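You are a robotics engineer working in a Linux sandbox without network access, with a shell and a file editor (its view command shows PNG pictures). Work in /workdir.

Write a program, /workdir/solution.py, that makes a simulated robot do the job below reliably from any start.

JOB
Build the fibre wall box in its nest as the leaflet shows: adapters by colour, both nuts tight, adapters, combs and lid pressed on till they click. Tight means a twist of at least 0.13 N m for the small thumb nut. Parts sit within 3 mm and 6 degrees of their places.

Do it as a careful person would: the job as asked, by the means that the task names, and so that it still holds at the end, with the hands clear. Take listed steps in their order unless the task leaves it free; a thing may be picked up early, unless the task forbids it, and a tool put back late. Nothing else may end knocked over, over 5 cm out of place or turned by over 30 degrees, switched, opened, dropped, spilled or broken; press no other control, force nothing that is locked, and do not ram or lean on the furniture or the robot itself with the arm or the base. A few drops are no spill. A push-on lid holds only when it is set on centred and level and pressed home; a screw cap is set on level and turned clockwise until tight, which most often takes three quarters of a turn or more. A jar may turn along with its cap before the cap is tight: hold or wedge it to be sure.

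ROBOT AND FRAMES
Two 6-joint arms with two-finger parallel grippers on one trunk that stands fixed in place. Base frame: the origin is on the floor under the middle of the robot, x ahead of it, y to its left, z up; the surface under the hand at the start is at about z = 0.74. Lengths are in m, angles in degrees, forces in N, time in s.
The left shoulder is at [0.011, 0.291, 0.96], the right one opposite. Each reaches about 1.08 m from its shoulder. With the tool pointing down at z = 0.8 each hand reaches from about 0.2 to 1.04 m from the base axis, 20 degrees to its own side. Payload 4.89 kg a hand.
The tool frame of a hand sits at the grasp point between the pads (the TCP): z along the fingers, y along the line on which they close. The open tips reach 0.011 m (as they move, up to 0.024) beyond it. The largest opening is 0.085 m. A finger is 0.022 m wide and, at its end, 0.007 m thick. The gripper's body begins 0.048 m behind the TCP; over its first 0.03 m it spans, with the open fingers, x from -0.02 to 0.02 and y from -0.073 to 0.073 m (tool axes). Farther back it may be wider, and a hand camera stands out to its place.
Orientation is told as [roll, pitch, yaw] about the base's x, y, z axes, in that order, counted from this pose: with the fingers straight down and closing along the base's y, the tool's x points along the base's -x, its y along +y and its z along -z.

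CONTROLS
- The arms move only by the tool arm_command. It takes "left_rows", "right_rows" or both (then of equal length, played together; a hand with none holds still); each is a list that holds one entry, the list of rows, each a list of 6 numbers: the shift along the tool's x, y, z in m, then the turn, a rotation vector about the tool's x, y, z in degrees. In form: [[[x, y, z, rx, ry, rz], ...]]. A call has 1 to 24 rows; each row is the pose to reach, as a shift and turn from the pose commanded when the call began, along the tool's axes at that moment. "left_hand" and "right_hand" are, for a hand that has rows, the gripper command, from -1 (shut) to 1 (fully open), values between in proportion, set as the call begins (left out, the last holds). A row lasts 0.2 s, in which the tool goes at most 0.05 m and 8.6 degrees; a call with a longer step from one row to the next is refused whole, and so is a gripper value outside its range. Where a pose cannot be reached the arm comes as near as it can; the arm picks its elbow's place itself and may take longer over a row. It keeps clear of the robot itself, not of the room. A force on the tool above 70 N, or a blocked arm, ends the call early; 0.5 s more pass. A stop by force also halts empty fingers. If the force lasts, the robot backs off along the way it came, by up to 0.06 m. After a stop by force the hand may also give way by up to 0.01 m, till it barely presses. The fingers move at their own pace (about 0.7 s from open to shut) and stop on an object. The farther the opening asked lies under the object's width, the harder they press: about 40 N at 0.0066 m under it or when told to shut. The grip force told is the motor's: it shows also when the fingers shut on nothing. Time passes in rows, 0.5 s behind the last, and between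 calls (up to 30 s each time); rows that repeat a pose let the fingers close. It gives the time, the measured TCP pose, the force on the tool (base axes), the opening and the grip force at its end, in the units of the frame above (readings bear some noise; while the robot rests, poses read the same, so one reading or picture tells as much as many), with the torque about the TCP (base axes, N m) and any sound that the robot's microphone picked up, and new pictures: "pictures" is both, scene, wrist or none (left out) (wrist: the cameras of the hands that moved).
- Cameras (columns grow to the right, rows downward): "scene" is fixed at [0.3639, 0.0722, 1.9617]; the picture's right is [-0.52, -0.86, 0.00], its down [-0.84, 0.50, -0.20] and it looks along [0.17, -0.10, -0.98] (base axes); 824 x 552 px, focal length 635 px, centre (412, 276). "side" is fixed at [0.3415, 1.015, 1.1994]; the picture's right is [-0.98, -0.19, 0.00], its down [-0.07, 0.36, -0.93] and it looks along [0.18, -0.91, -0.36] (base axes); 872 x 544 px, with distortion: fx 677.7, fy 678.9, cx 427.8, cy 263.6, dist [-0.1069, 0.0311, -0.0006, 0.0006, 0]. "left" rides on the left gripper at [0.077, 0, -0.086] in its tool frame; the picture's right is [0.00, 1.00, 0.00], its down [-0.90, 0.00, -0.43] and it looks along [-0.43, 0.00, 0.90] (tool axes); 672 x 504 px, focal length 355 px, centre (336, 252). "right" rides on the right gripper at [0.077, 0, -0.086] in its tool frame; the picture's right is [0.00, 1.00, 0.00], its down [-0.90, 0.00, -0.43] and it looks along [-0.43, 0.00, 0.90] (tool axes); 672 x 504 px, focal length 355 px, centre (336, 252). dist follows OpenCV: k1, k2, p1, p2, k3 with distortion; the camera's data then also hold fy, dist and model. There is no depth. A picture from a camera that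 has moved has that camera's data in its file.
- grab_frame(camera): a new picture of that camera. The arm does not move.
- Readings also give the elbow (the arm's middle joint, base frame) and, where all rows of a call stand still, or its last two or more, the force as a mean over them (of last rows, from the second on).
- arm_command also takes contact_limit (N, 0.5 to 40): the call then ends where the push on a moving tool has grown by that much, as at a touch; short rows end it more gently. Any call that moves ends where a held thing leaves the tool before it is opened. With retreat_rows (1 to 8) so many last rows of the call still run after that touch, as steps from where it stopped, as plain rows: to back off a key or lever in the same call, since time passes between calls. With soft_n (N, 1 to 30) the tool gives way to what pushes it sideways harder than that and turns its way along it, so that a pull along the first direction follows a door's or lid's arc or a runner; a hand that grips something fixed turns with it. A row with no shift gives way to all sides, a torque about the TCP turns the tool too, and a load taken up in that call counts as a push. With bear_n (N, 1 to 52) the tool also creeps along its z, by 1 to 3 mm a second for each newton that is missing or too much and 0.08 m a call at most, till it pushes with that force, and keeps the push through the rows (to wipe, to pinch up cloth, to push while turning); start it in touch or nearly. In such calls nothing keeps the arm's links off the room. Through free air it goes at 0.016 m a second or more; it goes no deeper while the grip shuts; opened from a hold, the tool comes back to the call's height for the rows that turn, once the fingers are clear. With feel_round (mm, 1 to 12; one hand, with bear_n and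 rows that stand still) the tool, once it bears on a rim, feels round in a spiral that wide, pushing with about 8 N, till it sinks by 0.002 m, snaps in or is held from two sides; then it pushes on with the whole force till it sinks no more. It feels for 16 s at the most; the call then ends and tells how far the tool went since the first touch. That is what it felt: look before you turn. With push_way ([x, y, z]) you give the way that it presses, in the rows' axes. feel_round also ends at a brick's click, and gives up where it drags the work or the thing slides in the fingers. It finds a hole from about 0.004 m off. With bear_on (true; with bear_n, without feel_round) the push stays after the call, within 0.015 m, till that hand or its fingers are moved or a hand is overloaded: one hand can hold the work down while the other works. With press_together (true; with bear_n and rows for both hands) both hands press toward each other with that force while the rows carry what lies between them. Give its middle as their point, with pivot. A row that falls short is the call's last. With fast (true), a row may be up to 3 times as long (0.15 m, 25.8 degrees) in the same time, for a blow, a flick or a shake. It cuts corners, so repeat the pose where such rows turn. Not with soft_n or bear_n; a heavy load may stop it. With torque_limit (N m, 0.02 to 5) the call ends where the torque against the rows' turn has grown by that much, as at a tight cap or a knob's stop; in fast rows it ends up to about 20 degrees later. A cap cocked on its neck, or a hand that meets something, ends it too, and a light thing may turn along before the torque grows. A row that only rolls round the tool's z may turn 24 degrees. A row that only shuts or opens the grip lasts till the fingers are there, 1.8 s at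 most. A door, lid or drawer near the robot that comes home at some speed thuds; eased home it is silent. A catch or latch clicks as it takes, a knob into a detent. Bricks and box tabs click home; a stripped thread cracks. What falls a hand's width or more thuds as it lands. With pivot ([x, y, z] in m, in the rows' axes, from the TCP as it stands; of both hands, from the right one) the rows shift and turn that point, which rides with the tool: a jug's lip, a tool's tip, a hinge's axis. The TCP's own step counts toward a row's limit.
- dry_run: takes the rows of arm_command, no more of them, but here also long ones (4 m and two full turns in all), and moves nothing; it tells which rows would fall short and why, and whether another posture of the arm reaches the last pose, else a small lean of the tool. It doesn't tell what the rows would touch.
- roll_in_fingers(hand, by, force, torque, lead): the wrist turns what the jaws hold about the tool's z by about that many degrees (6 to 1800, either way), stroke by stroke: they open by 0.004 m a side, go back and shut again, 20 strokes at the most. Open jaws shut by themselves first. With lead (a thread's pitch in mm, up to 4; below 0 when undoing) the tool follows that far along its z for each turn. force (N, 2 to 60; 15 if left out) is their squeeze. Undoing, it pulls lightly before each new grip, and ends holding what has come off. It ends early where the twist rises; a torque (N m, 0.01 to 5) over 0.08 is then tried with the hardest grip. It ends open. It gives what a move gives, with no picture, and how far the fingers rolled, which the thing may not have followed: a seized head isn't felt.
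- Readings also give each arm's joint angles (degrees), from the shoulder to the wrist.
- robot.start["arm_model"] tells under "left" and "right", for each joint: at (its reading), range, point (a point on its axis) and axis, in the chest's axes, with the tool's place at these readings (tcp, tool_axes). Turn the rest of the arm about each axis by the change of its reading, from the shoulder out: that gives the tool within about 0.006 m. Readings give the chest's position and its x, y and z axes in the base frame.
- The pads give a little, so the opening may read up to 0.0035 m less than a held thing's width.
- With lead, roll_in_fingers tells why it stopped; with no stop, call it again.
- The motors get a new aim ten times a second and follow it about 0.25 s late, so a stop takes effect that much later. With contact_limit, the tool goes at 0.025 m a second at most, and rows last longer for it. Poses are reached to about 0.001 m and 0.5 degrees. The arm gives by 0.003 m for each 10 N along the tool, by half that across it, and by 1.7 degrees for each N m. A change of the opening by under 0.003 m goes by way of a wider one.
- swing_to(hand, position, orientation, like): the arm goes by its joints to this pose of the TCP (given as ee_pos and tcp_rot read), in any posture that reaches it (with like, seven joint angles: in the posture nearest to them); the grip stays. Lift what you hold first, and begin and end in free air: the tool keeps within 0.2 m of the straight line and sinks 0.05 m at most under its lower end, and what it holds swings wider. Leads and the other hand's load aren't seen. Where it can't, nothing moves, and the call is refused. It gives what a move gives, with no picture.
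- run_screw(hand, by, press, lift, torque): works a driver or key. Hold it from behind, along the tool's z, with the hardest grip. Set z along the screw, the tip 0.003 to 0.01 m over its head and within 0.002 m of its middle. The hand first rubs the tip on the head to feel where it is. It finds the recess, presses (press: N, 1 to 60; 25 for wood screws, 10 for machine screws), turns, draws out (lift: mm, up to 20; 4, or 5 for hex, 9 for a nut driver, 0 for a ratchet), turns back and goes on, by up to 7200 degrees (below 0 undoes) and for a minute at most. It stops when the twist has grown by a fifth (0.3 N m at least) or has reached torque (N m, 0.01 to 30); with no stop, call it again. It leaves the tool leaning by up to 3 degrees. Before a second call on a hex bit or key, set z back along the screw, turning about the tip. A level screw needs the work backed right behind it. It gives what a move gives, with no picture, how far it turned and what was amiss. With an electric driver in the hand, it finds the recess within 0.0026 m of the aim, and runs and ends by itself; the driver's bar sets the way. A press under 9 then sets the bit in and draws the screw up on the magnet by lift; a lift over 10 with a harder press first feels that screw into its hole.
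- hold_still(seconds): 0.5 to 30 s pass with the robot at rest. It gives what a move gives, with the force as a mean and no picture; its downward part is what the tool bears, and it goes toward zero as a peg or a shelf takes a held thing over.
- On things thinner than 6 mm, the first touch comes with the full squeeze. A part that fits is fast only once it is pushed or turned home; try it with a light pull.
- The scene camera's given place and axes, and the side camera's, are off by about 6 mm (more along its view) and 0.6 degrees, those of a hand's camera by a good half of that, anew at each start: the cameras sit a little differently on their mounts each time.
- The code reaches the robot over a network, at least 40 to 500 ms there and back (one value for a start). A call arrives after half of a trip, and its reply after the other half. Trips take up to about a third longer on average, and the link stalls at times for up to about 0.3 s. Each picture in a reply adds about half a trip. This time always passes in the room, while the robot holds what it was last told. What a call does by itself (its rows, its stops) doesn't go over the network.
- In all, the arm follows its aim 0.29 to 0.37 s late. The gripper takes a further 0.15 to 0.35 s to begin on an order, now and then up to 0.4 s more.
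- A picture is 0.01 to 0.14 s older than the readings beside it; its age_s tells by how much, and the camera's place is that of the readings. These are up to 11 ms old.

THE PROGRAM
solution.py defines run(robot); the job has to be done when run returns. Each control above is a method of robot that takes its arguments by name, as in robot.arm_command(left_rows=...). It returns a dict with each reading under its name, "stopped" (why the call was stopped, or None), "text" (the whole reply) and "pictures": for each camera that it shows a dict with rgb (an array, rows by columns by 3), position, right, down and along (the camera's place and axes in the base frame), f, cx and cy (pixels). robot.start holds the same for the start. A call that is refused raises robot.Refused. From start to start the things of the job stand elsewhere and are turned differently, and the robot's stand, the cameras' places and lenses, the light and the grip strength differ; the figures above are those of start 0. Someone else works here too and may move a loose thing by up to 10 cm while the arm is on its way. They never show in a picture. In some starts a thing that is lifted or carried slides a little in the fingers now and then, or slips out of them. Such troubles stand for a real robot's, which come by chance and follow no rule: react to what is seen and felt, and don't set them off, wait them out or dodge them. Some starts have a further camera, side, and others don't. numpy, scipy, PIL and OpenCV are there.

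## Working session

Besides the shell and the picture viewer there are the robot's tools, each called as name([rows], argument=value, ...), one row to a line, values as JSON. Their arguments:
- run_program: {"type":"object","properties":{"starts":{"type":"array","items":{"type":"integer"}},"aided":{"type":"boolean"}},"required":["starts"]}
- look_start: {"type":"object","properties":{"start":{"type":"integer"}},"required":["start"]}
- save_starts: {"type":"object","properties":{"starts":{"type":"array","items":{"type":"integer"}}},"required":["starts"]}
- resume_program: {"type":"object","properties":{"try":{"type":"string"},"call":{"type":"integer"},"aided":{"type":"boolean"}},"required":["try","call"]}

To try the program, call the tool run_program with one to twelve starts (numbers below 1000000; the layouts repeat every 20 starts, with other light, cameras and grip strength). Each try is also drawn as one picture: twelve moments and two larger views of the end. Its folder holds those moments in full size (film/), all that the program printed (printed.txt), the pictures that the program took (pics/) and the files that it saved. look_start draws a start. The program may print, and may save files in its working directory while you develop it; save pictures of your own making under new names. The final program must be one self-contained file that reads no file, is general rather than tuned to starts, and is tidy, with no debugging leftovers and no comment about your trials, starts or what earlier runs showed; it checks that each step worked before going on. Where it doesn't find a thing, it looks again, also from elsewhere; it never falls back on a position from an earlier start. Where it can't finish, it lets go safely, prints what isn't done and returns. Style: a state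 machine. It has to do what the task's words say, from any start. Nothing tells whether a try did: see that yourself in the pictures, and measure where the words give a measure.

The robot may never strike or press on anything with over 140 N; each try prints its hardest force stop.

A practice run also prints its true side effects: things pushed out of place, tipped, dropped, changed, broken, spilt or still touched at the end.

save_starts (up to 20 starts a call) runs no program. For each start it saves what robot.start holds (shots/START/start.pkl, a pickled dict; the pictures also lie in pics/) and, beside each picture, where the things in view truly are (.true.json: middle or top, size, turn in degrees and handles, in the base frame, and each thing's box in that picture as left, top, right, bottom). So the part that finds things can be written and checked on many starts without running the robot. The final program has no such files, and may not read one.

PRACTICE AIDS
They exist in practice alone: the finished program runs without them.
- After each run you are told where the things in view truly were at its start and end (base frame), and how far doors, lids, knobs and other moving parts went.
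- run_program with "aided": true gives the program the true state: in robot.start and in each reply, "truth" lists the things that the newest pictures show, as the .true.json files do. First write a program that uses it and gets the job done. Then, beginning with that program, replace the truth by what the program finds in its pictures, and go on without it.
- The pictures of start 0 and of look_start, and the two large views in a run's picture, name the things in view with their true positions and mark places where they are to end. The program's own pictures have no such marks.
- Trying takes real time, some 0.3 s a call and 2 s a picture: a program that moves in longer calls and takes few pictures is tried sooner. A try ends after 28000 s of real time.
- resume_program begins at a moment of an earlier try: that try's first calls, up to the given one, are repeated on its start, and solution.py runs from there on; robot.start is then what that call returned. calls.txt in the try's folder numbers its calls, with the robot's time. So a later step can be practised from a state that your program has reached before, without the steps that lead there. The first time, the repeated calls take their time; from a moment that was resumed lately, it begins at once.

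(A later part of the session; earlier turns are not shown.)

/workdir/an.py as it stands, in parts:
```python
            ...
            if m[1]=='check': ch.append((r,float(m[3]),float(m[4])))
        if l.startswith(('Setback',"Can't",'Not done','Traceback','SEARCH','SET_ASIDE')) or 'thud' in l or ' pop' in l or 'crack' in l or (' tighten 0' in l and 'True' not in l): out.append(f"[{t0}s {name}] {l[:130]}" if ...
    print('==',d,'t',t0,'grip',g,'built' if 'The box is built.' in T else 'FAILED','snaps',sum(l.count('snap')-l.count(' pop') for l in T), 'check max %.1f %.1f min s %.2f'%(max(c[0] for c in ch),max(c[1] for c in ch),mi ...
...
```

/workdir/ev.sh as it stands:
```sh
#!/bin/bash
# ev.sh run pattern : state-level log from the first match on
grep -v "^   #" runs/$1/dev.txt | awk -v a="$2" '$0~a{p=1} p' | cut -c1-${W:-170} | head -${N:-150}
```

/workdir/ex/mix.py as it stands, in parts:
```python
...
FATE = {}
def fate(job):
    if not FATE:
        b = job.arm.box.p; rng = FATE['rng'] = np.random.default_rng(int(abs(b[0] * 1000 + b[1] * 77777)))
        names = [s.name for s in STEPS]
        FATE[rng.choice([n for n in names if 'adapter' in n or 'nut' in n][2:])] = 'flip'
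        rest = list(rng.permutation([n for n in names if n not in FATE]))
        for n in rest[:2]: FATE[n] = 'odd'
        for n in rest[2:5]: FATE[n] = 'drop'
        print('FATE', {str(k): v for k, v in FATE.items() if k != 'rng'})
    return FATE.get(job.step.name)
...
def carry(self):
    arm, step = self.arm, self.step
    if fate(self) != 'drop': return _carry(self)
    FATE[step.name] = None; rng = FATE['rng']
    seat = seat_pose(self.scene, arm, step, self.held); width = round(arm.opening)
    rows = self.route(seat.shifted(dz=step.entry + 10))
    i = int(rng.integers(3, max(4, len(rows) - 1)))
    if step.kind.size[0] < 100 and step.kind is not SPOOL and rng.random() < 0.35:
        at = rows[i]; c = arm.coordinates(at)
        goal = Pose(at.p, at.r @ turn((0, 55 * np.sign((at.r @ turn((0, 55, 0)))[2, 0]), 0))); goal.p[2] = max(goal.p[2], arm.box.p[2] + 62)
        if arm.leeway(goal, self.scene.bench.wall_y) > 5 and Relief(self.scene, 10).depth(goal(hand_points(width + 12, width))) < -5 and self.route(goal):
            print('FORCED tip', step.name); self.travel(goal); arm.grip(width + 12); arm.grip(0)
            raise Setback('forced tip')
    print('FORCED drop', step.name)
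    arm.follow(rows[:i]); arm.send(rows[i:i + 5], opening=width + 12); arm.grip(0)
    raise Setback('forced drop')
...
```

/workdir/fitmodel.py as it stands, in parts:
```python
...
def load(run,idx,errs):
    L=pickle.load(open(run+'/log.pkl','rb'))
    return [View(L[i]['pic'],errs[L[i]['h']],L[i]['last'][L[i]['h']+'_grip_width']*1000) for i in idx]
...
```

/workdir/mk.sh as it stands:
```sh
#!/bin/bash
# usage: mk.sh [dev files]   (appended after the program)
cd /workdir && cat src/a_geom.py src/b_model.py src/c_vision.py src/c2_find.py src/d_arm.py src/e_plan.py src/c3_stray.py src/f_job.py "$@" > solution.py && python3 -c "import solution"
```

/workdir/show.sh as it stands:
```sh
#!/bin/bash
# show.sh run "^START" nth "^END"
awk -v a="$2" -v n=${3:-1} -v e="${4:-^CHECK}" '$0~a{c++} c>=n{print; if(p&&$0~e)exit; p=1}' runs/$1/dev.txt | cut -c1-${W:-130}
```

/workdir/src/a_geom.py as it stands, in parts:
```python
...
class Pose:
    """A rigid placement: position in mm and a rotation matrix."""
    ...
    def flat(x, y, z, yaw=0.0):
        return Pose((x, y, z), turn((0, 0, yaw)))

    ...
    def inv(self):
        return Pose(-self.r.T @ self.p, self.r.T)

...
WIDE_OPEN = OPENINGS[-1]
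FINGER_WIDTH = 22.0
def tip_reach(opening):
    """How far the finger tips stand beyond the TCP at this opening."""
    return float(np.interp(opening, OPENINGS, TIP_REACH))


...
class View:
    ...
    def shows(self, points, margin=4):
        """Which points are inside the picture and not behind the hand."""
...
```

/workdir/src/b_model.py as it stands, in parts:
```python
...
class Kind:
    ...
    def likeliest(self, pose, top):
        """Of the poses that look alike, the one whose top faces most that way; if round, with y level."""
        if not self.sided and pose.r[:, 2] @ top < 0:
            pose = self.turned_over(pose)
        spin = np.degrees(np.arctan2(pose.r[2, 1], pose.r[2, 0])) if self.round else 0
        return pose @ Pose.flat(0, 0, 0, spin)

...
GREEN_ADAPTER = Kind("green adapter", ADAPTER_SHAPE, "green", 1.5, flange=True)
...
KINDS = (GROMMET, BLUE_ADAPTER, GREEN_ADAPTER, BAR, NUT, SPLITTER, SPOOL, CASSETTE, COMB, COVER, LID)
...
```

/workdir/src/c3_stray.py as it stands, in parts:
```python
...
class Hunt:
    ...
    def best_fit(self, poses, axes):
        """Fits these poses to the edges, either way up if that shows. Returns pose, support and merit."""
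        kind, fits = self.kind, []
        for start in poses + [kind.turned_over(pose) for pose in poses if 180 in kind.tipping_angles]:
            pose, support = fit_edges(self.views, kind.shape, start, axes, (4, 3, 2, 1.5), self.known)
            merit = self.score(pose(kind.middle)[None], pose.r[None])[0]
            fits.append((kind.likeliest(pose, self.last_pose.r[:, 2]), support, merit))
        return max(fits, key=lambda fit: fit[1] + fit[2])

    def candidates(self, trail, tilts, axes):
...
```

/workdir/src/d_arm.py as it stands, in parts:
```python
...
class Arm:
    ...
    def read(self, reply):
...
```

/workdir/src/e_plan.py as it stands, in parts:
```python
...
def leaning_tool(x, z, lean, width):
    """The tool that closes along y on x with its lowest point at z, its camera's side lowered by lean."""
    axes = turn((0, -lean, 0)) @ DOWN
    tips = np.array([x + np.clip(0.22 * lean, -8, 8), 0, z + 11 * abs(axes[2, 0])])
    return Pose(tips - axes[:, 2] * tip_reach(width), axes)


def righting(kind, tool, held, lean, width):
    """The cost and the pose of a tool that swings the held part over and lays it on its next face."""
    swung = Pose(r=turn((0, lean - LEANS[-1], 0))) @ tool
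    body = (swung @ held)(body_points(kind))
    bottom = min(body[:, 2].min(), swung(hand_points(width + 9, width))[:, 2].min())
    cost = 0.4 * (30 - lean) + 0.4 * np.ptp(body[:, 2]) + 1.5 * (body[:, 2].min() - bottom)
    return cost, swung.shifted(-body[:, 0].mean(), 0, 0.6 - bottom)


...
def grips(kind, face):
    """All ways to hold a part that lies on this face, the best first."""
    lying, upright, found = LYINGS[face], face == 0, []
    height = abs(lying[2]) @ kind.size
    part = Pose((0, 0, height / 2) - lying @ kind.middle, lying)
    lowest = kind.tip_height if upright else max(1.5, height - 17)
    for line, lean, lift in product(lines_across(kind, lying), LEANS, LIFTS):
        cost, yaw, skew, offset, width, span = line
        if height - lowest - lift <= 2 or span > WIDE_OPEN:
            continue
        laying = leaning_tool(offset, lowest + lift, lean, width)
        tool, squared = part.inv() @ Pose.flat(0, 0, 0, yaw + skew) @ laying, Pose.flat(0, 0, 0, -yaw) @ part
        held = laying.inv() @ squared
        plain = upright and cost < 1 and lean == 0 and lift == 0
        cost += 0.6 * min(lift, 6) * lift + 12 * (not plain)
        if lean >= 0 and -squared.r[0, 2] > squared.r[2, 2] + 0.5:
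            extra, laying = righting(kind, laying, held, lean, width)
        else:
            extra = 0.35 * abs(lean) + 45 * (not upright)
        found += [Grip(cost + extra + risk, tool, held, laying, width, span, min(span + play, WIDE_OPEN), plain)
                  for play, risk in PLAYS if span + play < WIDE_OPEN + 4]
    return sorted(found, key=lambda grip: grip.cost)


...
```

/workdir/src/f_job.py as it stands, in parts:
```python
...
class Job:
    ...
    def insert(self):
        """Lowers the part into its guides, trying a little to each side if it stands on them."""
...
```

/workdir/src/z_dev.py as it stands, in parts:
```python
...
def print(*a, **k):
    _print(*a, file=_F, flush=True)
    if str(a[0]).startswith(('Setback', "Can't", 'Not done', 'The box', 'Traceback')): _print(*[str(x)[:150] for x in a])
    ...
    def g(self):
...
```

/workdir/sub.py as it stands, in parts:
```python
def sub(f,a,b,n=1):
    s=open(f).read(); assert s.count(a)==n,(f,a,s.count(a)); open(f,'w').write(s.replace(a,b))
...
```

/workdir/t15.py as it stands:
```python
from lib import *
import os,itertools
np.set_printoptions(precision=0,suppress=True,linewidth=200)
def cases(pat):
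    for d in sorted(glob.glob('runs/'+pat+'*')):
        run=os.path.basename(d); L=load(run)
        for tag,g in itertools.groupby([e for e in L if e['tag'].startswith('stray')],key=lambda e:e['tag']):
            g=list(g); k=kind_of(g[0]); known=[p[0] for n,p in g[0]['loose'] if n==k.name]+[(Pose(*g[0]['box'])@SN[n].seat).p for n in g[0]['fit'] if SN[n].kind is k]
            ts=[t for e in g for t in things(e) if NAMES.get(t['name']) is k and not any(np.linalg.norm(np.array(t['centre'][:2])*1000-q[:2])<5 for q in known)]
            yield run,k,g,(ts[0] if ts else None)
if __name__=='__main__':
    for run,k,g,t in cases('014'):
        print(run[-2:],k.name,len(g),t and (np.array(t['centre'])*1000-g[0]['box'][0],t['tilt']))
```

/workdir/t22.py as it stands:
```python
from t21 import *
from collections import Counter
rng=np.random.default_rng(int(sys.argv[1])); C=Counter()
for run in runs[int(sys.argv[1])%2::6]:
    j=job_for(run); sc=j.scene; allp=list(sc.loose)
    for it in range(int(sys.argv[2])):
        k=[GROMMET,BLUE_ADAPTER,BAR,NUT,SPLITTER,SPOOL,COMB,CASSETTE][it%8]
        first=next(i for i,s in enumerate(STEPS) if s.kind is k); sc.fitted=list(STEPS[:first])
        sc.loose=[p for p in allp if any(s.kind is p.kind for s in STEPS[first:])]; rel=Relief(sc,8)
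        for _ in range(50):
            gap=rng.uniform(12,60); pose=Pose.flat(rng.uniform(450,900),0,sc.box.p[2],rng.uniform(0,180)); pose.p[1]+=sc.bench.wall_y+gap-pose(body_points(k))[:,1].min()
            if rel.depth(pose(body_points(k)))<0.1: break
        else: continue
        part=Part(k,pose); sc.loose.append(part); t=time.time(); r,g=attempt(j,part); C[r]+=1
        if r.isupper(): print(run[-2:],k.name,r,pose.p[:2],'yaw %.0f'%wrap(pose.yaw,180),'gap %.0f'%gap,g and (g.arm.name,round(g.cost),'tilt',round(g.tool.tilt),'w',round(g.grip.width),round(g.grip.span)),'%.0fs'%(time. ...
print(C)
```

```bash
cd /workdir
cat > t33.py <<'E'
import pickle,sys,numpy as np
L=pickle.load(open(f'runs/{sys.argv[1]}/log.pkl','rb')); last=None
for e in L:
    if e['tag'].endswith(sys.argv[2]):
        t=e['truth'] or []; t=t['things'] if isinstance(t,dict) else t
        s=[(x['centre'],x.get('tilt'),x.get('yaw')) for x in t if sys.argv[3] in x['name']]
        s=(e['tag'].split()[0],s)
        if s!=last: print(e['call'],s)
        last=s
E
python3 t33.py 017_start86 "thumb nut 1" nut; python3 t33.py 017_start85 "blue adapter 2" "blue"; find runs -name "*.png" | grep -v "/film.png" | head
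```

```text
219 ('approach', [([0.553, 0.341, 0.746], 0, -74.0), ([0.475, 0.427, 0.746], 0, 27.0)])
223 ('grasp', [([0.553, 0.342, 0.746], 0, -74.0), ([0.475, 0.427, 0.746], 0, 27.0)])
225 ('carry', [([0.695, 0.073, 0.795], 0, -74.0), ([0.475, 0.427, 0.746], 0, 27.0)])
231 ('search', [([0.61, 0.066, 0.746], 0, -74.0), ([0.475, 0.427, 0.746], 0, 27.0)])
240 ('approach', [([0.61, 0.066, 0.746], 0, -74.0), ([0.475, 0.427, 0.746], 0, 27.0)])
244 ('grasp', [([0.61, 0.065, 0.746], 0, -74.0), ([0.475, 0.427, 0.746], 0, 27.0)])
252 ('search', [([0.605, 0.066, 0.749], 90, 151.0), ([0.475, 0.427, 0.746], 0, 27.0)])
261 ('approach', [([0.605, 0.066, 0.749], 90, 151.0), ([0.475, 0.427, 0.746], 0, 27.0)])
265 ('grasp', [([0.604, 0.067, 0.749], 90, 151.0), ([0.475, 0.427, 0.746], 0, 27.0)])
273 ('search', [([0.591, 0.086, 0.746], 0, -14.0), ([0.475, 0.427, 0.746], 0, 27.0)])
282 ('approach', [([0.591, 0.086, 0.746], 0, -14.0), ([0.475, 0.427, 0.746], 0, 27.0)])
286 ('grasp', [([0.59, 0.086, 0.746], 1, -14.0), ([0.475, 0.427, 0.746], 0, 27.0)])
294 ('search', [([0.604, 0.086, 0.749], 90, 150.0), ([0.475, 0.427, 0.746], 0, 27.0)])
303 ('approach', [([0.604, 0.086, 0.749], 90, 150.0), ([0.475, 0.427, 0.746], 0, 27.0)])
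307 ('grasp', [([0.604, 0.086, 0.749], 90, 150.0), ([0.475, 0.427, 0.746], 0, 27.0)])
315 ('search', [([0.588, 0.107, 0.746], 0, 46.0), ([0.475, 0.427, 0.746], 0, 27.0)])
324 ('approach', [([0.588, 0.107, 0.746], 0, 46.0), ([0.475, 0.427, 0.746], 0, 27.0)])
328 ('grasp', [([0.588, 0.106, 0.746], 0, 46.0), ([0.475, 0.427, 0.746], 0, 27.0)])
336 ('search', [([0.608, 0.103, 0.749], 90, -29.0), ([0.475, 0.427, 0.746], 0, 27.0)])
345 ('approach', [([0.608, 0.103, 0.749], 90, -29.0), ([0.475, 0.427, 0.746], 0, 27.0)])
349 ('grasp', [([0.608, 0.103, 0.749], 90, -28.0), ([0.475, 0.427, 0.746], 0, 27.0)])
357 ('search', [([0.588, 0.126, 0.746], 0, 77.0), ([0.475, 0.427, 0.746], 0, 27.0)])
366 ('approach', [([0.588, 0.126, 0.746], 0, 77.0), ([0.475, 0.427, 0.746], 0, 27.0)])
370 ('grasp', [([0.588, 0.126, 0.746], 0, 77.0), ([0.475, 0.427, 0.746], 0, 27.0)])
372 ('carry', [([0.588, 0.126, 0.746], 0, 77.0), ([0.695, 0.078, 0.792], 0, 11.0)])
415 ('check', [([0.588, 0.126, 0.746], 0, 77.0), ([0.697, 0.075, 0.77], 0, -5.0)])
99 ('approach', [([0.747, -0.017, 0.761], 0, -90.0), ([0.748, -0.298, 0.745], 0, -83.0)])
103 ('grasp', [([0.747, -0.017, 0.761], 0, -90.0), ([0.748, -0.298, 0.745], 0, -83.0)])
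105 ('carry', [([0.747, -0.017, 0.761], 0, -90.0), ([0.731, -0.097, 0.763], 40, -113.0)])
109 ('search', [([0.747, -0.017, 0.761], 0, -90.0), ([0.731, -0.097, 0.763], 40, -113.0)])
118 ('approach', [([0.747, -0.017, 0.761], 0, -90.0), ([0.731, -0.097, 0.763], 40, -113.0)])
122 ('grasp', [([0.747, -0.017, 0.761], 0, -90.0), ([0.731, -0.097, 0.763], 41, -111.0)])
126 ('search', [([0.747, -0.017, 0.761], 0, -90.0), ([0.731, -0.097, 0.763], 40, -111.0)])
135 ('approach', [([0.747, -0.017, 0.761], 0, -90.0), ([0.731, -0.097, 0.763], 40, -111.0)])
139 ('grasp', [([0.747, -0.016, 0.761], 0, -90.0), ([0.729, -0.091, 0.762], 65, -106.0)])
143 ('search', [([0.747, -0.016, 0.761], 0, -90.0), ([0.729, -0.091, 0.762], 65, -106.0)])
152 ('approach', [([0.747, -0.016, 0.761], 0, -90.0), ([0.729, -0.091, 0.762], 65, -106.0)])
156 ('grasp', [([0.747, -0.016, 0.761], 0, -90.0), ([0.729, -0.091, 0.762], 65, -106.0)])
160 ('search', [([0.747, -0.016, 0.761], 0, -90.0), ([0.729, -0.091, 0.762], 65, -106.0)])
169 ('approach', [([0.747, -0.016, 0.761], 0, -90.0), ([0.729, -0.091, 0.762], 65, -106.0)])
173 ('grasp', [([0.747, -0.016, 0.761], 0, -90.0), ([0.729, -0.091, 0.762], 65, -106.0)])
177 ('search', [([0.747, -0.016, 0.761], 0, -90.0), ([0.729, -0.091, 0.762], 65, -106.0)])
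186 ('approach', [([0.747, -0.016, 0.761], 0, -90.0), ([0.729, -0.091, 0.762], 65, -106.0)])
190 ('grasp', [([0.748, -0.017, 0.761], 0, -90.0), ([0.728, -0.098, 0.761], 90, 90.0)])
194 ('search', [([0.747, -0.016, 0.761], 0, -91.0), ([0.727, -0.095, 0.761], 90, 162.0)])
203 ('approach', [([0.747, -0.016, 0.761], 0, -91.0), ([0.727, -0.095, 0.761], 90, 162.0)])
207 ('grasp', [([0.747, -0.016, 0.761], 0, -91.0), ([0.727, -0.091, 0.761], 90, -90.0)])
211 ('search', [([0.747, -0.016, 0.761], 0, -91.0), ([0.727, -0.089, 0.761], 90, -90.0)])
220 ('approach', [([0.747, -0.016, 0.761], 0, -91.0), ([0.727, -0.089, 0.761], 90, -90.0)])
224 ('grasp', [([0.747, -0.016, 0.761], 0, -91.0), ([0.727, -0.089, 0.761], 90, -90.0)])
231 ('search', [([0.747, -0.016, 0.761], 0, -91.0), ([0.758, -0.202, 0.751], 90, -24.0)])
240 ('approach', [([0.747, -0.016, 0.761], 0, -91.0), ([0.758, -0.202, 0.751], 90, -24.0)])
244 ('grasp', [([0.747, -0.016, 0.761], 0, -91.0), ([0.759, -0.202, 0.751], 90, -174.0)])
252 ('search', [([0.747, -0.016, 0.761], 0, -91.0), ([0.753, -0.18, 0.745], 0, -47.0)])
261 ('approach', [([0.747, -0.016, 0.761], 0, -91.0), ([0.753, -0.18, 0.745], 0, -47.0)])
265 ('grasp', [([0.747, -0.016, 0.761], 0, -91.0), ([0.753, -0.18, 0.745], 0, -47.0)])
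268 ('carry', [([0.747, -0.016, 0.761], 0, -91.0), ([0.747, -0.041, 0.778], 0, 90.0)])
274 ('search', [([0.747, -0.016, 0.761], 0, -91.0), ([0.656, -0.045, 0.745], 0, 180.0)])
283 ('approach', [([0.747, -0.016, 0.761], 0, -91.0), ([0.656, -0.045, 0.745], 0, 180.0)])
287 ('grasp', [([0.747, -0.016, 0.761], 0, -91.0), ([0.656, -0.045, 0.745], 0, 180.0)])
289 ('carry', [([0.747, -0.016, 0.761], 0, -91.0), ([0.748, -0.041, 0.781], 0, -90.0)])
294 ('check', [([0.747, -0.017, 0.761], 0, -90.0), ([0.747, -0.041, 0.761], 0, -90.0)])
```

```bash
cd /workdir; N=40 ./ev.sh 017_start85 "^APPROACH cassette cover" ; N=200 ./ev.sh 017_start78 "^APPROACH lid" | grep -v "^APPROACH\|^RECOVER"; ./show.sh 017_start79 "^INSERT comb 2" 1 "^APPROACH"
```

```text
APPROACH cassette cover
  plan left [959.7  48.6 740.1] 114.0 22.8 False  grip [ 3.3 -0.  24.1] 180 30 lay 30 w 55.8 55.8 69.8 tool tilt 30
GRASP cassette cover
  held [ 9.2  0.  22.5] 30.0 180.0
SET_ASIDE cassette cover
APPROACH cassette cover
Setback in APPROACH: what looked like the cassette cover does not fit its shape
RECOVER cassette cover
APPROACH cassette cover
SEARCH cassette cover
     hunt fit [765.3 220.  744.4] up 1.00 yaw 158 s0.17 m0.26
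     hunt fit [754.7 215.4 776.4] up 1.00 yaw 158 s0.90 m0.86
HUNT cassette cover (np.True_, 0) [755.7 214.7 740.1 755.7 214.7 740.1]
APPROACH cassette cover
  plan left [754.8 215.3 772.1] 158.2 12.1 False astray grip [ 0.   0.  21.3] 180 0 lay 0 w 55.8 55.8 69.8 tool tilt 0
GRASP cassette cover
  held [ 0.   0.  21.3] 0.0 180.0
SET_ASIDE cassette cover
APPROACH cassette cover
SEARCH cassette cover
     hunt fit [615.7 272.3 744.4] up 1.00 yaw 68 s0.91 m0.87
     hunt fit [615.6 272.4 744.3] up 1.00 yaw -112 s0.91 m0.86
HUNT cassette cover (np.False_, 0) [616.2 273.  740.3 616.2 273.  740.3]
APPROACH cassette cover
  plan left [615.6 272.6 740.1] 68.1 0.4 True  grip [ 0.   0.  21.3] 0 0 lay 0 w 55.8 55.8 69.8 tool tilt 0
GRASP cassette cover
  held [ 0.  -0.  21.4] 0.0 -0.0
CARRY cassette cover
     slid False
INSERT cassette cover
RELEASE cassette cover
CHECK cassette cover
     fit check d[-0.7  0.   0. ] a0.2 s0.95
APPROACH lid
  plan left [792.4 282.  740.1] 66.9 0.1 True  grip [ 0.   0.  55.7] -90 0 lay 0 w 27.8 27.8 41.8 tool tilt 0
GRASP lid
  held [-0.3 -1.  56.8] 0.2 -90.0
CARRY lid
     slid False
INSERT lid
  plan left [840.9 227.3 739.7] 80.2 0.0 True  grip [ 0.   0.  55.7] -90 0 lay 0 w 27.8 27.8 41.8 tool tilt 0
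GRASP lid
  held [-0.5  0.2 56.2] 0.4 -89.5
CARRY lid
     slid True
Setback in CARRY: the part has slid in the fingers
SET_ASIDE lid
SEARCH lid
     hunt fit [575.9  -4.4 763.2] up 1.00 yaw -1 s0.94 m0.81
     hunt fit [575.8  -4.4 763.4] up 1.00 yaw -1 s0.93 m0.81
HUNT lid (np.False_, 0) [576.4  -5.  742.6 576.4  -5.  742.6]
  plan left [575.8  -4.4 739.7] -1.3 0.2 True  grip [ 0.   0.  55.7] 0 0 lay 0 w 27.8 27.8 41.8 tool tilt 0
GRASP lid
  held [ 0.4  0.8 56.1] 0.1 -0.3
CARRY lid
Setback in CARRY: stopped in row 11 (left hand): the held thing left the tool; the commanded pose is now the measured one
SEARCH lid
     hunt fit [614.8  -5.8 768.8] up 1.00 yaw -0 s0.46 m0.56
     hunt fit [614.   -6.4 766.7] up 1.00 yaw -0 s0.90 m0.71
HUNT lid (np.True_, 2) [576.7  -5.  795.8 756.5  -5.6 802.8]
  plan left [615.   -6.5 743.2] -0.0 12.2 False astray grip [ 0.   0.  55.7] 0 0 lay 0 w 27.8 27.8 41.8 tool tilt 2
GRASP lid
  held [ 0.   0.  55.7] 0.0 -0.0
SET_ASIDE lid
SEARCH lid
     hunt fit [577.4  -2.2 763.2] up 1.00 yaw 0 s0.94 m0.81
     hunt fit [577.4  -2.3 763.4] up 1.00 yaw 0 s0.94 m0.81
HUNT lid (np.False_, 0) [577.3  -3.6 740.  577.3  -3.6 740. ]
  plan left [577.4  -2.1 739.7] 0.1 0.2 True  grip [ 0.   0.  55.7] 0 0 lay 0 w 27.8 27.8 41.8 tool tilt 0
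GRASP lid
  held [-0.  -0.2 56. ] 0.2 0.5
CARRY lid
     slid False
INSERT lid
RELEASE lid
CHECK lid
     fit check d[0.2 1.  0. ] a0.1 s0.66
LEAVE 
The box is built.
cpu 136.572631095
INSERT comb 2
   #369 t984 r n1 p[782.6  16.5 805.2] d[-0.2 -0.3 10.6] a0.3 F[-0.8 -0.3 -0.1] T-0.03 w24.2 g40   
   #370 t987 r n9 p[783.6  16.8 794.6] d[ 0.8  0.  -0. ] a0.3 F[-0.1  0.1  4.2] T-0.02 w24.2 g40  snap 
RELEASE comb 2
   #371 t989 r n1 p[783.3  16.7 794.2] d[ 0.5 -0.1 -0.4] a0.3 F[ 0.  -0.   0.8] T-0.01 w34.0 g0 33.2 pop 
   #372 t990 r n3 p[783.3  16.8 842. ] d[ 0.5  0.  47.4] a0.3 F[-0.1 -0.4 -0.4] T0.01 w34.0 g0   
PRESS comb 2
   #373 t992 r n2 p[782.8  16.5 814.4] d[-0.  -0.3 19.8] a0.5 F[-0.9 -0.1  0.3] T-0.01 w8.2 g0 8.700000000000003  
   #374 t995 r n8 p[783.4  17.  803.6] d[0.6 0.2 9. ] a0.2 F[-0.6 -0.2  3.4] T-0.01 w8.2 g0  snap 
   #375 t996 r n2 p[783.2  16.9 816.4] d[ 0.4  0.1 21.8] a0.2 F[-0.7  0.4 -0.2] T0.00 w8.2 g0   
   #376 t998 r n4 p[783.   16.9 846. ] d[ 0.2  0.1 51.4] a0.2 F[0.8 0.1 0.3] T0.02 w8.2 g0   
CHECK comb 2
   #377 t1000 r n1 p[783.  17. 845.] d[ 0.   0.1 -1. ] a0.4 F[ 0.1  0.  -0.2] T-0.03 w85.3 g0 85.2  
     fit check d[ 0.5 -0.2  0. ] a0.3 s0.90
APPROACH cassette cover
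```

```bash
cd /workdir; sed -i "s/else l\[:2\]+':'+l.split/else ('S' if l.startswith('SEARCH') else 'A')+':'+l.split/" an.py
python3 t33.py 017_start81 "thumb nut 1" nut | head -4;python3 t33.py 017_start84 "blue adapter 2" blue | head -4; python3 t33.py 017_start86 "green adapter 1" green | head -4; python3 t33.py 017_start87 "grommet 2" grommet | head -5
python3 - <<'E'
import pickle,numpy as np
L=pickle.load(open('runs/017_start85/log.pkl','rb')); last=None
for e in L:
    t=e['truth'] or []; t=t['things'] if isinstance(t,dict) else t
    s=[(n,p[0].round().tolist(),round(np.degrees(np.arctan2(-p[1][0,1],p[1][1,1])))) for n,p in e['loose'] if n=='lid'],[(x['centre'],x['yaw']) for x in t if 'lid' in x['name']]
    if s[0]!=last or s[1]: print(e['call'],e['tag'],s)
    last=s[0]
E
grep -n "import\|leaflet_of\|load(" t27.py t21.py t22.py t15.py t17.py| head -20
```

```text
143 ('approach', [([0.584, 0.206, 0.746], 0, -93.0), ([0.467, 0.274, 0.746], 0, -1.0)])
147 ('grasp', [([0.617, 0.298, 0.746], 0, -69.0), ([0.467, 0.274, 0.746], 0, -1.0)])
152 ('search', [([0.617, 0.298, 0.746], 0, -69.0), ([0.467, 0.274, 0.746], 0, -1.0)])
161 ('approach', [([0.617, 0.298, 0.746], 0, -69.0), ([0.467, 0.274, 0.746], 0, -1.0)])
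86 ('approach', [([0.775, -0.158, 0.745], 0, 176.0), ([0.697, -0.017, 0.761], 0, -90.0)])
90 ('grasp', [([0.75, -0.236, 0.745], 0, 168.0), ([0.697, -0.017, 0.761], 0, -90.0)])
94 ('search', [([0.75, -0.236, 0.745], 0, 168.0), ([0.697, -0.017, 0.761], 0, -90.0)])
103 ('approach', [([0.75, -0.236, 0.745], 0, 168.0), ([0.697, -0.017, 0.761], 0, -90.0)])
162 ('approach', [([0.764, -0.322, 0.745], 0, 18.0), ([0.571, -0.138, 0.745], 0, -104.0)])
166 ('grasp', [([0.764, -0.322, 0.745], 0, 18.0), ([0.494, -0.119, 0.745], 0, -99.0)])
170 ('search', [([0.764, -0.322, 0.745], 0, 18.0), ([0.494, -0.119, 0.745], 0, -99.0)])
179 ('approach', [([0.764, -0.322, 0.745], 0, 18.0), ([0.494, -0.119, 0.745], 0, -99.0)])
58 ('approach', [([0.663, 0.037, 0.757], 0, 90.0), ([0.641, -0.255, 0.747], 0, -101.0)])
62 ('grasp', [([0.663, 0.037, 0.757], 0, 90.0), ([0.604, -0.303, 0.747], 0, -104.0)])
66 ('search', [([0.663, 0.037, 0.757], 0, 90.0), ([0.604, -0.303, 0.747], 0, -104.0)])
75 ('approach', [([0.663, 0.037, 0.757], 0, 90.0), ([0.604, -0.303, 0.747], 0, -104.0)])
79 ('grasp', [([0.663, 0.037, 0.757], 0, 90.0), ([0.604, -0.303, 0.747], 0, -104.0)])
2 survey grommet 1 ([], [])
43 approach grommet 1 ([('lid', [858.0, 330.0, 740.0], 65)], [])
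558 search cassette cover ([], [])
567 approach cassette cover ([('lid', [790.0, 274.0, 740.0], 67)], [])
571 grasp cassette cover ([('lid', [795.0, 276.0, 740.0], 68)], [])
604 grasp lid ([], [])
t27.py:2:from t21 import *
t27.py:3:from collections import Counter
t21.py:2:from t17 import *
t21.py:5:    L=load(run); e=next(e for e in L if e['tag'].startswith('approach'))
t21.py:25:    rng=np.random.default_rng(int(sys.argv[1])); from collections import Counter; C=Counter()
t22.py:1:from t21 import *
t22.py:2:from collections import Counter
t15.py:1:from lib import *
t15.py:2:import os,itertools
t15.py:6:        run=os.path.basename(d); L=load(run)
t17.py:2:from t16 import *
t17.py:5:    start=pickle.load(open('shots/0/start.pkl','rb')); Refused=KeyError
```

```bash
cd /workdir; W=150 ./show.sh 017_start85 "^APPROACH cassette cover" 1 "^RECOVER"; cat t27.py; sed -n 1,24p t21.py; cat t17.py | head -20
```

```text
APPROACH cassette cover
   #542 t1390 r n15 p[ 440.3 -334.7 1021.2] d[ 0.3 -4.7  1.2] a0.4 F[ 0.  -0.1  0.3] T-0.03 w85.1 g0 85.2  
   #543 t1394 l n18 p[957.1  51.5 847.7] d[-0.8 -1.8 -1.3] a0.2 F[-0.2  0.1 -0.1] T0.05 w85.0 g0 85.2  
   #544 t1395 l n1 p[957.4  51.8 847.4] d[ 0.3  0.3 -0.3] a0.1 F[ 0.   0.1 -0.1] T0.00 w85.0 g0   
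  plan left [959.7  48.6 740.1] 114.0 22.8 False  grip [ 3.3 -0.  24.1] 180 30 lay 30 w 55.8 55.8 69.8 tool tilt 30
GRASP cassette cover
   #545 t1398 l n3 p[957.9  52.3 815. ] d[-0.4  0.7  0.8] a0.2 F[ 0.1  0.6 -0.6] T-0.01 w70.0 g0 69.80000000000001  
   #546 t1401 l n13 p[959.3  51.5 771.3] d[ 1.  -0.1  0.1] a0.2 F[-0.1 -0.2 -0.3] T0.00 w70.0 g0   
   #547 t1402 l n4 p[957.9  51.7 763.9] d[-0.4  0.1 -0.3] a0.3 F[0.1 0.1 0.2] T0.02 w70.0 g0   
   #548 t1404 l n1 p[957.9  51.8 764. ] d[0.  0.1 0.1] a0.1 F[-0.1  0.1  1.4] T0.04 w55.9 g35 0  
  held [ 9.2  0.  22.5] 30.0 180.0
SET_ASIDE cassette cover
   #549 t1408 l n13 p[753.4 216.9 796.1] d[0.8 1.  6.9] a0.5 F[ 2.1 -1.8 10.5] T-0.08 w55.9 g35   
   #550 t1410 l n15 p[752.3 217.  796.4] d[-1.1  0.1 37.5] a0.2 F[-1.3  0.1  0.8] T0.00 w55.9 g34   stopped in row 3 (left hand): the force on the too
   #551 t1411 l n1 p[751.7 217.  795.5] d[-1.7  0.1 -0.9] a0.7 F[-0.1  0.2  0.3] T0.00 w65.1 g0 64.9  
   #552 t1412 l n4 p[752.7 215.9 880.3] d[-0.7 -1.  -1.2] a0.7 F[ 0.2 -0.3 -0.6] T0.01 w65.1 g0   
APPROACH cassette cover
   #553 t1415 l n10 p[756.3 213.6 845.8] d[ 0.6 -1.1 -0.7] a0.4 F[-0.9 -0.3  0.4] T0.01 w85.3 g0 85.2  
   #554 t1416 l n1 p[756.3 213.7 846. ] d[0.  0.1 0.2] a0.1 F[-0.2  0.  -0.1] T0.00 w85.3 g0   
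Setback in APPROACH: what looked like the cassette cover does not fit its shape
RECOVER cassette cover
# Monte Carlo: parts resting flat (any face) on the box floor or on the nest plate / beside it
from t21 import *
from collections import Counter
rng=np.random.default_rng(int(sys.argv[1])); C=Counter()
for run in runs[int(sys.argv[1])%2::8]:
    j=job_for(run); sc=j.scene; allp=list(sc.loose)
    for it in range(int(sys.argv[2])):
        first=rng.choice([0,1,2,3,4,5,6,7,8,9,10,11,13,14]); k=STEPS[first].kind; sc.fitted=list(STEPS[:first])
        sc.loose=[p for p in allp if any(s.kind is p.kind for s in STEPS[first:])]; rel=Relief(sc,0)
        face=rng.choice([0,0,0,0,2,4]) if k.size[0]<35 else rng.choice([0,0,0,2]) if k is not SPOOL else 0
        seat=STEPS[first].seat.p; src=np.array([rng.uniform(-250,100),250 if k in(NUT,BAR) else -250,0])
        for _ in range(300):
            r=turn((0,0,rng.uniform(0,360)))@LYINGS[face]; m=sc.box(seat*(1,1,0)+rng.uniform(0,.6)*(src-seat)*(1,1,0)+np.r_[rng.normal(0,15,2),0])
            loc=sc.box.inv()(m); floor=10 if abs(loc[0])<82 and abs(loc[1])<107 else 5.6 if abs(loc[0])<103 and abs(loc[1])<128 else 0
            if floor==0: continue
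            m[2]=sc.box.p[2]+floor+(abs(r)@k.size)[2]/2; pose=k.likeliest(Pose(m-r@k.middle,r),r[:,2])
            g=np.array(list(product(*[np.linspace(a,b,12) for a,b in zip(k.shape.low+.3,k.shape.high-.3)]))); g=g[k.shape.contains(g)]
            if rel.depth(pose(g))<0.2: break
        else: continue
        part=Part(k,pose,astray=True); sc.loose.append(part); t=time.time()
        step=STEPS[first]; g=None
        for margin in eval(os.environ.get('M','(1,)')):
            g=g or plan_grasp(sc,j.arms,step,part,Relief(sc,margin,part))
        C[bool(g)]+=1
        if not g: print(run[-2:],step.name,'face',face,loc[:2],'yaw %.0f'%wrap(pose.yaw,180),'%.0fs'%(time.time()-t),flush=True)
print(C)
# Monte Carlo of the mover: shift a part by 30..100 mm, plan approach, grasp, and spare place
from t17 import *
runs=[os.path.basename(d) for d in sorted(glob.glob('runs/01[23]*'))]
def job_for(run):
    L=load(run); e=next(e for e in L if e['tag'].startswith('approach'))
    return job_of(dict(e,fit=[]))
def attempt(j,part):
    k=part.kind; step=next(s for s in STEPS if s.kind is k); Job.step=property(lambda self:step)
    for a in j.arms: a.aim=a.tool=a.rest; a.opening=85
    j.held=None
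    g=plan_grasp(j.scene,j.arms,step,part,Relief(j.scene,1,part))
    if not g: return 'NOGRASP',None
    j.arms.sort(key=lambda a:a is not g.arm)
    if not j.route(g.tool.shifted(dz=k.viewing_height)): return 'NOROUTE',g
    j.scene.loose.remove(part)
    try:
        j.arm.aim=j.arm.tool=g.tool; j.arm.opening=g.grip.width; j.held=g.grip.held
        if g.direct:
            return ('direct' if j.route(seat_pose(j.scene,j.arm,step,j.held).shifted(dz=step.entry+10)) else 'NOCARRY'),g
        for p in spare_places(j.scene,j.arms,step,g.grip):
            if j.route(p.shifted(dz=25)): return 'aside',g
        return 'NOPLACE',g
    finally: j.scene.loose.append(part)
if __name__=='__main__':
# offline: plan grasp + spare place for the stray cases, and for synthetic tipped parts
from t16 import *
exec(open('src/f_job.py').read())
class R:
    start=pickle.load(open('shots/0/start.pkl','rb')); Refused=KeyError
def job_of(e):
    j=Job(R); j.scene=scene_of(e)
    for a in j.arms: a.box=j.scene.box; a.aim=a.tool=a.rest
    return j
def trial(j,k,part,label):
    step=next(s for s in STEPS if s.kind is k); Job.step=property(lambda self:step)
    j.scene.loose.append(part); t0=time.time()
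    g=plan_grasp(j.scene,j.arms,step,part,Relief(j.scene,1,part))
    if not g: print(label,'NO GRASP'); j.scene.loose.remove(part); return
    j.arms.sort(key=lambda a:a is not g.arm); j.held=None; j.arm.aim=j.arm.tool=j.arm.rest; j.arm.opening=85
    r0=j.route(g.tool.shifted(dz=50))
    j.scene.loose.remove(part); j.arm.aim=j.arm.tool=g.tool; j.arm.opening=g.grip.width; j.held=g.grip.held; n=0; place=None
    for p in spare_places(j.scene,j.arms,step,g.grip):
        n+=1; rows=j.route(p.shifted(dz=25))
        if rows: place=p; break
```

```bash
cd /workdir; cp -r src v/src_017; cat > /tmp/e.py <<'E'
import sys; sys.path.insert(0,'/workdir')
from sub import *
f='src/c3_stray.py'
sub(f,'''        """Fits these poses to the edges, either way up if that shows. Returns pose, support and merit."""
        kind, fits = self.kind, []
''','''        """Fits these poses to the edges, in doubt the way up it last was. Returns pose, support and merit."""
        kind, top, fits = self.kind, self.last_pose.r[:, 2], []
''')
sub(f,'''kind.likeliest(pose, self.last_pose.r[:, 2]), support, merit))
        return max(fits, key=lambda fit: fit[1] + fit[2])
''','''kind.likeliest(pose, top), support, merit))
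        return max(fits, key=lambda fit: fit[1] + fit[2] + 0.05 * fit[0].r[:, 2] @ top)
''')
f='src/e_plan.py'
sub(f,'''def righting(kind''','''def purchase(kind, held, width):
    """By how many mm the pads overlap the faces on which they close. Zero if they meet something else."""
    x, y, z = held(kind.shape.points).T
    overlap = np.minimum(FINGER_WIDTH / 2 - abs(x), tip_reach(width) - z)
    if (overlap[abs(y) > width / 2 + 0.5] > -1).any():
        return 0.0
    return min(overlap[abs(y - side * width / 2) < 0.5].max(initial=0) for side in (-1, 1))


def righting(kind''')
sub(f,'''        if height - lowest - lift <= 2 or span > WIDE_OPEN:
            continue
        laying = leaning_tool(offset, lowest + lift, lean, width)
        tool, squared = part.inv() @ Pose.flat(0, 0, 0, yaw + skew) @ laying, Pose.flat(0, 0, 0, -yaw) @ part
        held = laying.inv() @ squared
        plain = upright and cost < 1 and lean == 0 and lift == 0
        cost += 0.6 * min(lift, 6) * lift + 12 * (not plain)
''','''        laying = leaning_tool(offset, lowest + lift, lean, width)
        tool, squared = part.inv() @ Pose.flat(0, 0, 0, yaw + skew) @ laying, Pose.flat(0, 0, 0, -yaw) @ part
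        held = laying.inv() @ squared
        overlap = purchase(kind, held, width)
        if overlap < 2 or span > WIDE_OPEN:
            continue
        plain = upright and cost < 1 and lean == 0 and lift == 0
        cost += 0.6 * min(lift, 6) * lift + 8 * max(0, 5 - overlap) + 12 * (not plain)
''')
E
python3 /tmp/e.py; cat > t34.py <<'E'
from lib import *
new=grips
ns={}
for f in ('a_geom','b_model','c_vision','c2_find','d_arm','e_plan'): exec(open(f'v/src_017/{f}.py').read(),ns)
for k,ko in zip(KINDS,ns['KINDS']):
    if k is GREEN_ADAPTER: continue
    for face in (0,1,2,4):
        t=time.time(); G=new(k,face); dt=time.time()-t; O=ns['grips'](ko,face)
        ov=np.array([purchase(k,Pose(g.held.p,g.held.r),g.width) for g in O])
        print(k.name,face,len(O),'->',len(G),'%.1fs'%dt,'best',[round(g.cost,1) for g in O[:1]],[round(g.cost,1) for g in G[:1]],'plain',sum(g.plain for g in O),sum(g.plain for g in G),'ov best',ov[:1],'old with ov<2 among first 200:',(ov[:200]<2).sum())
E
python3 t34.py
```

```text
grommet 0 12096 -> 12136 0.3s best [np.float64(0.0)] [np.float64(0.0)] plain 8 8 ov best [10.58] old with ov<2 among first 200: 0
grommet 1 16128 -> 15024 0.4s best [np.float64(27.3)] [np.float64(27.3)] plain 0 0 ov best [9.13] old with ov<2 among first 200: 0
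grommet 2 16128 -> 12912 0.4s best [np.float64(31.3)] [np.float64(31.3)] plain 0 0 ov best [8.26] old with ov<2 among first 200: 0
grommet 4 20160 -> 19296 0.4s best [np.float64(31.1)] [np.float64(31.1)] plain 0 0 ov best [10.66] old with ov<2 among first 200: 0
blue adapter 0 10080 -> 7328 0.3s best [np.float64(0.0)] [np.float64(0.0)] plain 8 8 ov best [7.8] old with ov<2 among first 200: 4
blue adapter 1 10080 -> 7328 0.3s best [np.float64(27.3)] [np.float64(27.3)] plain 0 0 ov best [5.61] old with ov<2 among first 200: 24
blue adapter 2 14400 -> 10288 0.3s best [np.float64(31.6)] [np.float64(35.2)] plain 0 0 ov best [3.74] old with ov<2 among first 200: 115
blue adapter 4 14400 -> 12288 0.3s best [np.float64(32.8)] [np.float64(32.8)] plain 0 0 ov best [9.35] old with ov<2 among first 200: 0
clamp bar 0 5760 -> 5432 0.2s best [np.float64(0.0)] [np.float64(0.0)] plain 8 8 ov best [6.4] old with ov<2 among first 200: 0
clamp bar 1 5760 -> 5432 0.3s best [np.float64(40.9)] [np.float64(41.3)] plain 0 0 ov best [4.76] old with ov<2 among first 200: 12
clamp bar 2 11520 -> 11192 0.3s best [np.float64(33.4)] [np.float64(33.4)] plain 0 0 ov best [10.03] old with ov<2 among first 200: 0
clamp bar 4 20160 -> 19416 0.8s best [np.float64(25.3)] [np.float64(25.3)] plain 0 0 ov best [10.66] old with ov<2 among first 200: 0
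thumb nut 0 17280 -> 10176 0.5s best [0.0] [0.0] plain 96 96 ov best [7.5] old with ov<2 among first 200: 0
thumb nut 1 17280 -> 10848 0.5s best [np.float64(27.0)] [np.float64(30.0)] plain 0 0 ov best [2.48] old with ov<2 among first 200: 0
thumb nut 2 20160 -> 12612 0.4s best [np.float64(32.0)] [np.float64(32.0)] plain 0 0 ov best [5.18] old with ov<2 among first 200: 5
thumb nut 4 20160 -> 12612 0.4s best [np.float64(32.0)] [np.float64(32.0)] plain 0 0 ov best [5.18] old with ov<2 among first 200: 5
splitter 0 7992 -> 6642 0.2s best [np.float64(0.0)] [np.float64(0.0)] plain 8 8 ov best [8.] old with ov<2 among first 200: 0
splitter 1 10656 -> 8396 0.3s best [np.float64(40.5)] [np.float64(40.5)] plain 0 0 ov best [8.18] old with ov<2 among first 200: 0
splitter 2 13320 -> 13068 0.3s best [np.float64(33.1)] [np.float64(33.1)] plain 0 0 ov best [10.37] old with ov<2 among first 200: 0
splitter 4 20160 -> 19632 0.4s best [np.float64(24.8)] [np.float64(24.8)] plain 0 0 ov best [10.63] old with ov<2 among first 200: 0
spool 0 23040 -> 20544 0.5s best [0.0] [0.0] plain 96 96 ov best [10.62] old with ov<2 among first 200: 0
spool 1 23040 -> 19776 0.6s best [np.float64(29.6)] [np.float64(29.6)] plain 0 0 ov best [8.53] old with ov<2 among first 200: 0
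spool 2 14400 -> 9328 0.2s best [np.float64(27.8)] [np.float64(57.0)] plain 0 0 ov best [0.] old with ov<2 among first 200: 200
spool 4 14400 -> 9328 0.3s best [np.float64(27.8)] [np.float64(57.0)] plain 0 0 ov best [0.] old with ov<2 among first 200: 200
cassette 0 5184 -> 3600 0.3s best [np.float64(0.0)] [np.float64(0.0)] plain 8 8 ov best [7.2] old with ov<2 among first 200: 0
cassette 1 5184 -> 3600 0.3s best [np.float64(59.8)] [np.float64(59.8)] plain 0 0 ov best [6.3] old with ov<2 among first 200: 0
cassette 2 10080 -> 10040 0.3s best [np.float64(57.0)] [np.float64(57.0)] plain 0 0 ov best [11.] old with ov<2 among first 200: 0
cassette 4 14400 -> 13976 0.3s best [np.float64(28.1)] [np.float64(28.1)] plain 0 0 ov best [10.66] old with ov<2 among first 200: 0
comb 0 12096 -> 8472 0.3s best [np.float64(0.0)] [np.float64(0.0)] plain 8 8 ov best [7.3] old with ov<2 among first 200: 0
comb 1 12096 -> 11944 0.4s best [np.float64(25.8)] [np.float64(25.8)] plain 0 0 ov best [6.66] old with ov<2 among first 200: 0
comb 2 14400 -> 13832 0.3s best [np.float64(32.0)] [np.float64(32.0)] plain 0 0 ov best [10.9] old with ov<2 among first 200: 0
comb 4 14400 -> 13912 0.3s best [np.float64(30.4)] [np.float64(30.4)] plain 0 0 ov best [10.98] old with ov<2 among first 200: 0
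cassette cover 0 5184 -> 3600 0.2s best [np.float64(0.0)] [np.float64(0.0)] plain 8 8 ov best [7.1] old with ov<2 among first 200: 0
cassette cover 1 5184 -> 3600 0.3s best [np.float64(59.8)] [np.float64(59.8)] plain 0 0 ov best [6.2] old with ov<2 among first 200: 0
cassette cover 2 10080 -> 10040 0.3s best [np.float64(57.0)] [np.float64(57.0)] plain 0 0 ov best [11.] old with ov<2 among first 200: 0
cassette cover 4 14400 -> 13936 0.3s best [np.float64(28.1)] [np.float64(28.1)] plain 0 0 ov best [10.66] old with ov<2 among first 200: 0
lid 0 23040 -> 21880 1.9s best [0.0] [0.0] plain 96 96 ov best [10.25] old with ov<2 among first 200: 0
lid 1 28800 -> 0 0.4s best [59.8] [] plain 0 0 ov best [0.] old with ov<2 among first 200: 200
lid 2 9120 -> 0 0.2s best [np.float64(57.0)] [] plain 0 0 ov best [0.] old with ov<2 among first 200: 200
lid 4 9120 -> 0 0.2s best [np.float64(57.0)] [] plain 0 0 ov best [0.] old with ov<2 among first 200: 200
```

```bash
cd /workdir; python3 - <<'E'
from sub import *
sub('src/e_plan.py','max(1.5, height - 17)','max(1.5, height / 2 - 7 if kind.round else height - 17)')
s=open('ex/mix.py').read()
s=s.replace('''        FATE[rng.choice([n for n in names if 'adapter' in n or 'nut' in n][2:])] = 'flip'
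''','''        if rng.random() < 0.3: FATE[rng.choice([n for n in names if 'nut' in n])] = 'flip'
''').replace("        for n in rest[:2]: FATE[n] = 'odd'\n","").replace("rest[2:5]","rest[:4]").replace("rng.random() < 0.35","rng.random() < 0.15")
open('ex/drops.py','w').write(s)
E
python3 t34.py | grep spool; ./mk.sh src/z_dev.py ex/drops.py
```

```text
spool 0 23040 -> 20544 0.5s best [0.0] [0.0] plain 96 96 ov best [10.62] old with ov<2 among first 200: 0
spool 1 23040 -> 19776 0.6s best [np.float64(29.6)] [np.float64(29.6)] plain 0 0 ov best [8.53] old with ov<2 among first 200: 0
spool 2 14400 -> 12536 0.3s best [np.float64(27.8)] [np.float64(30.1)] plain 0 0 ov best [0.] old with ov<2 among first 200: 200
spool 4 14400 -> 12528 0.3s best [np.float64(27.8)] [np.float64(30.1)] plain 0 0 ov best [0.] old with ov<2 among first 200: 200
```

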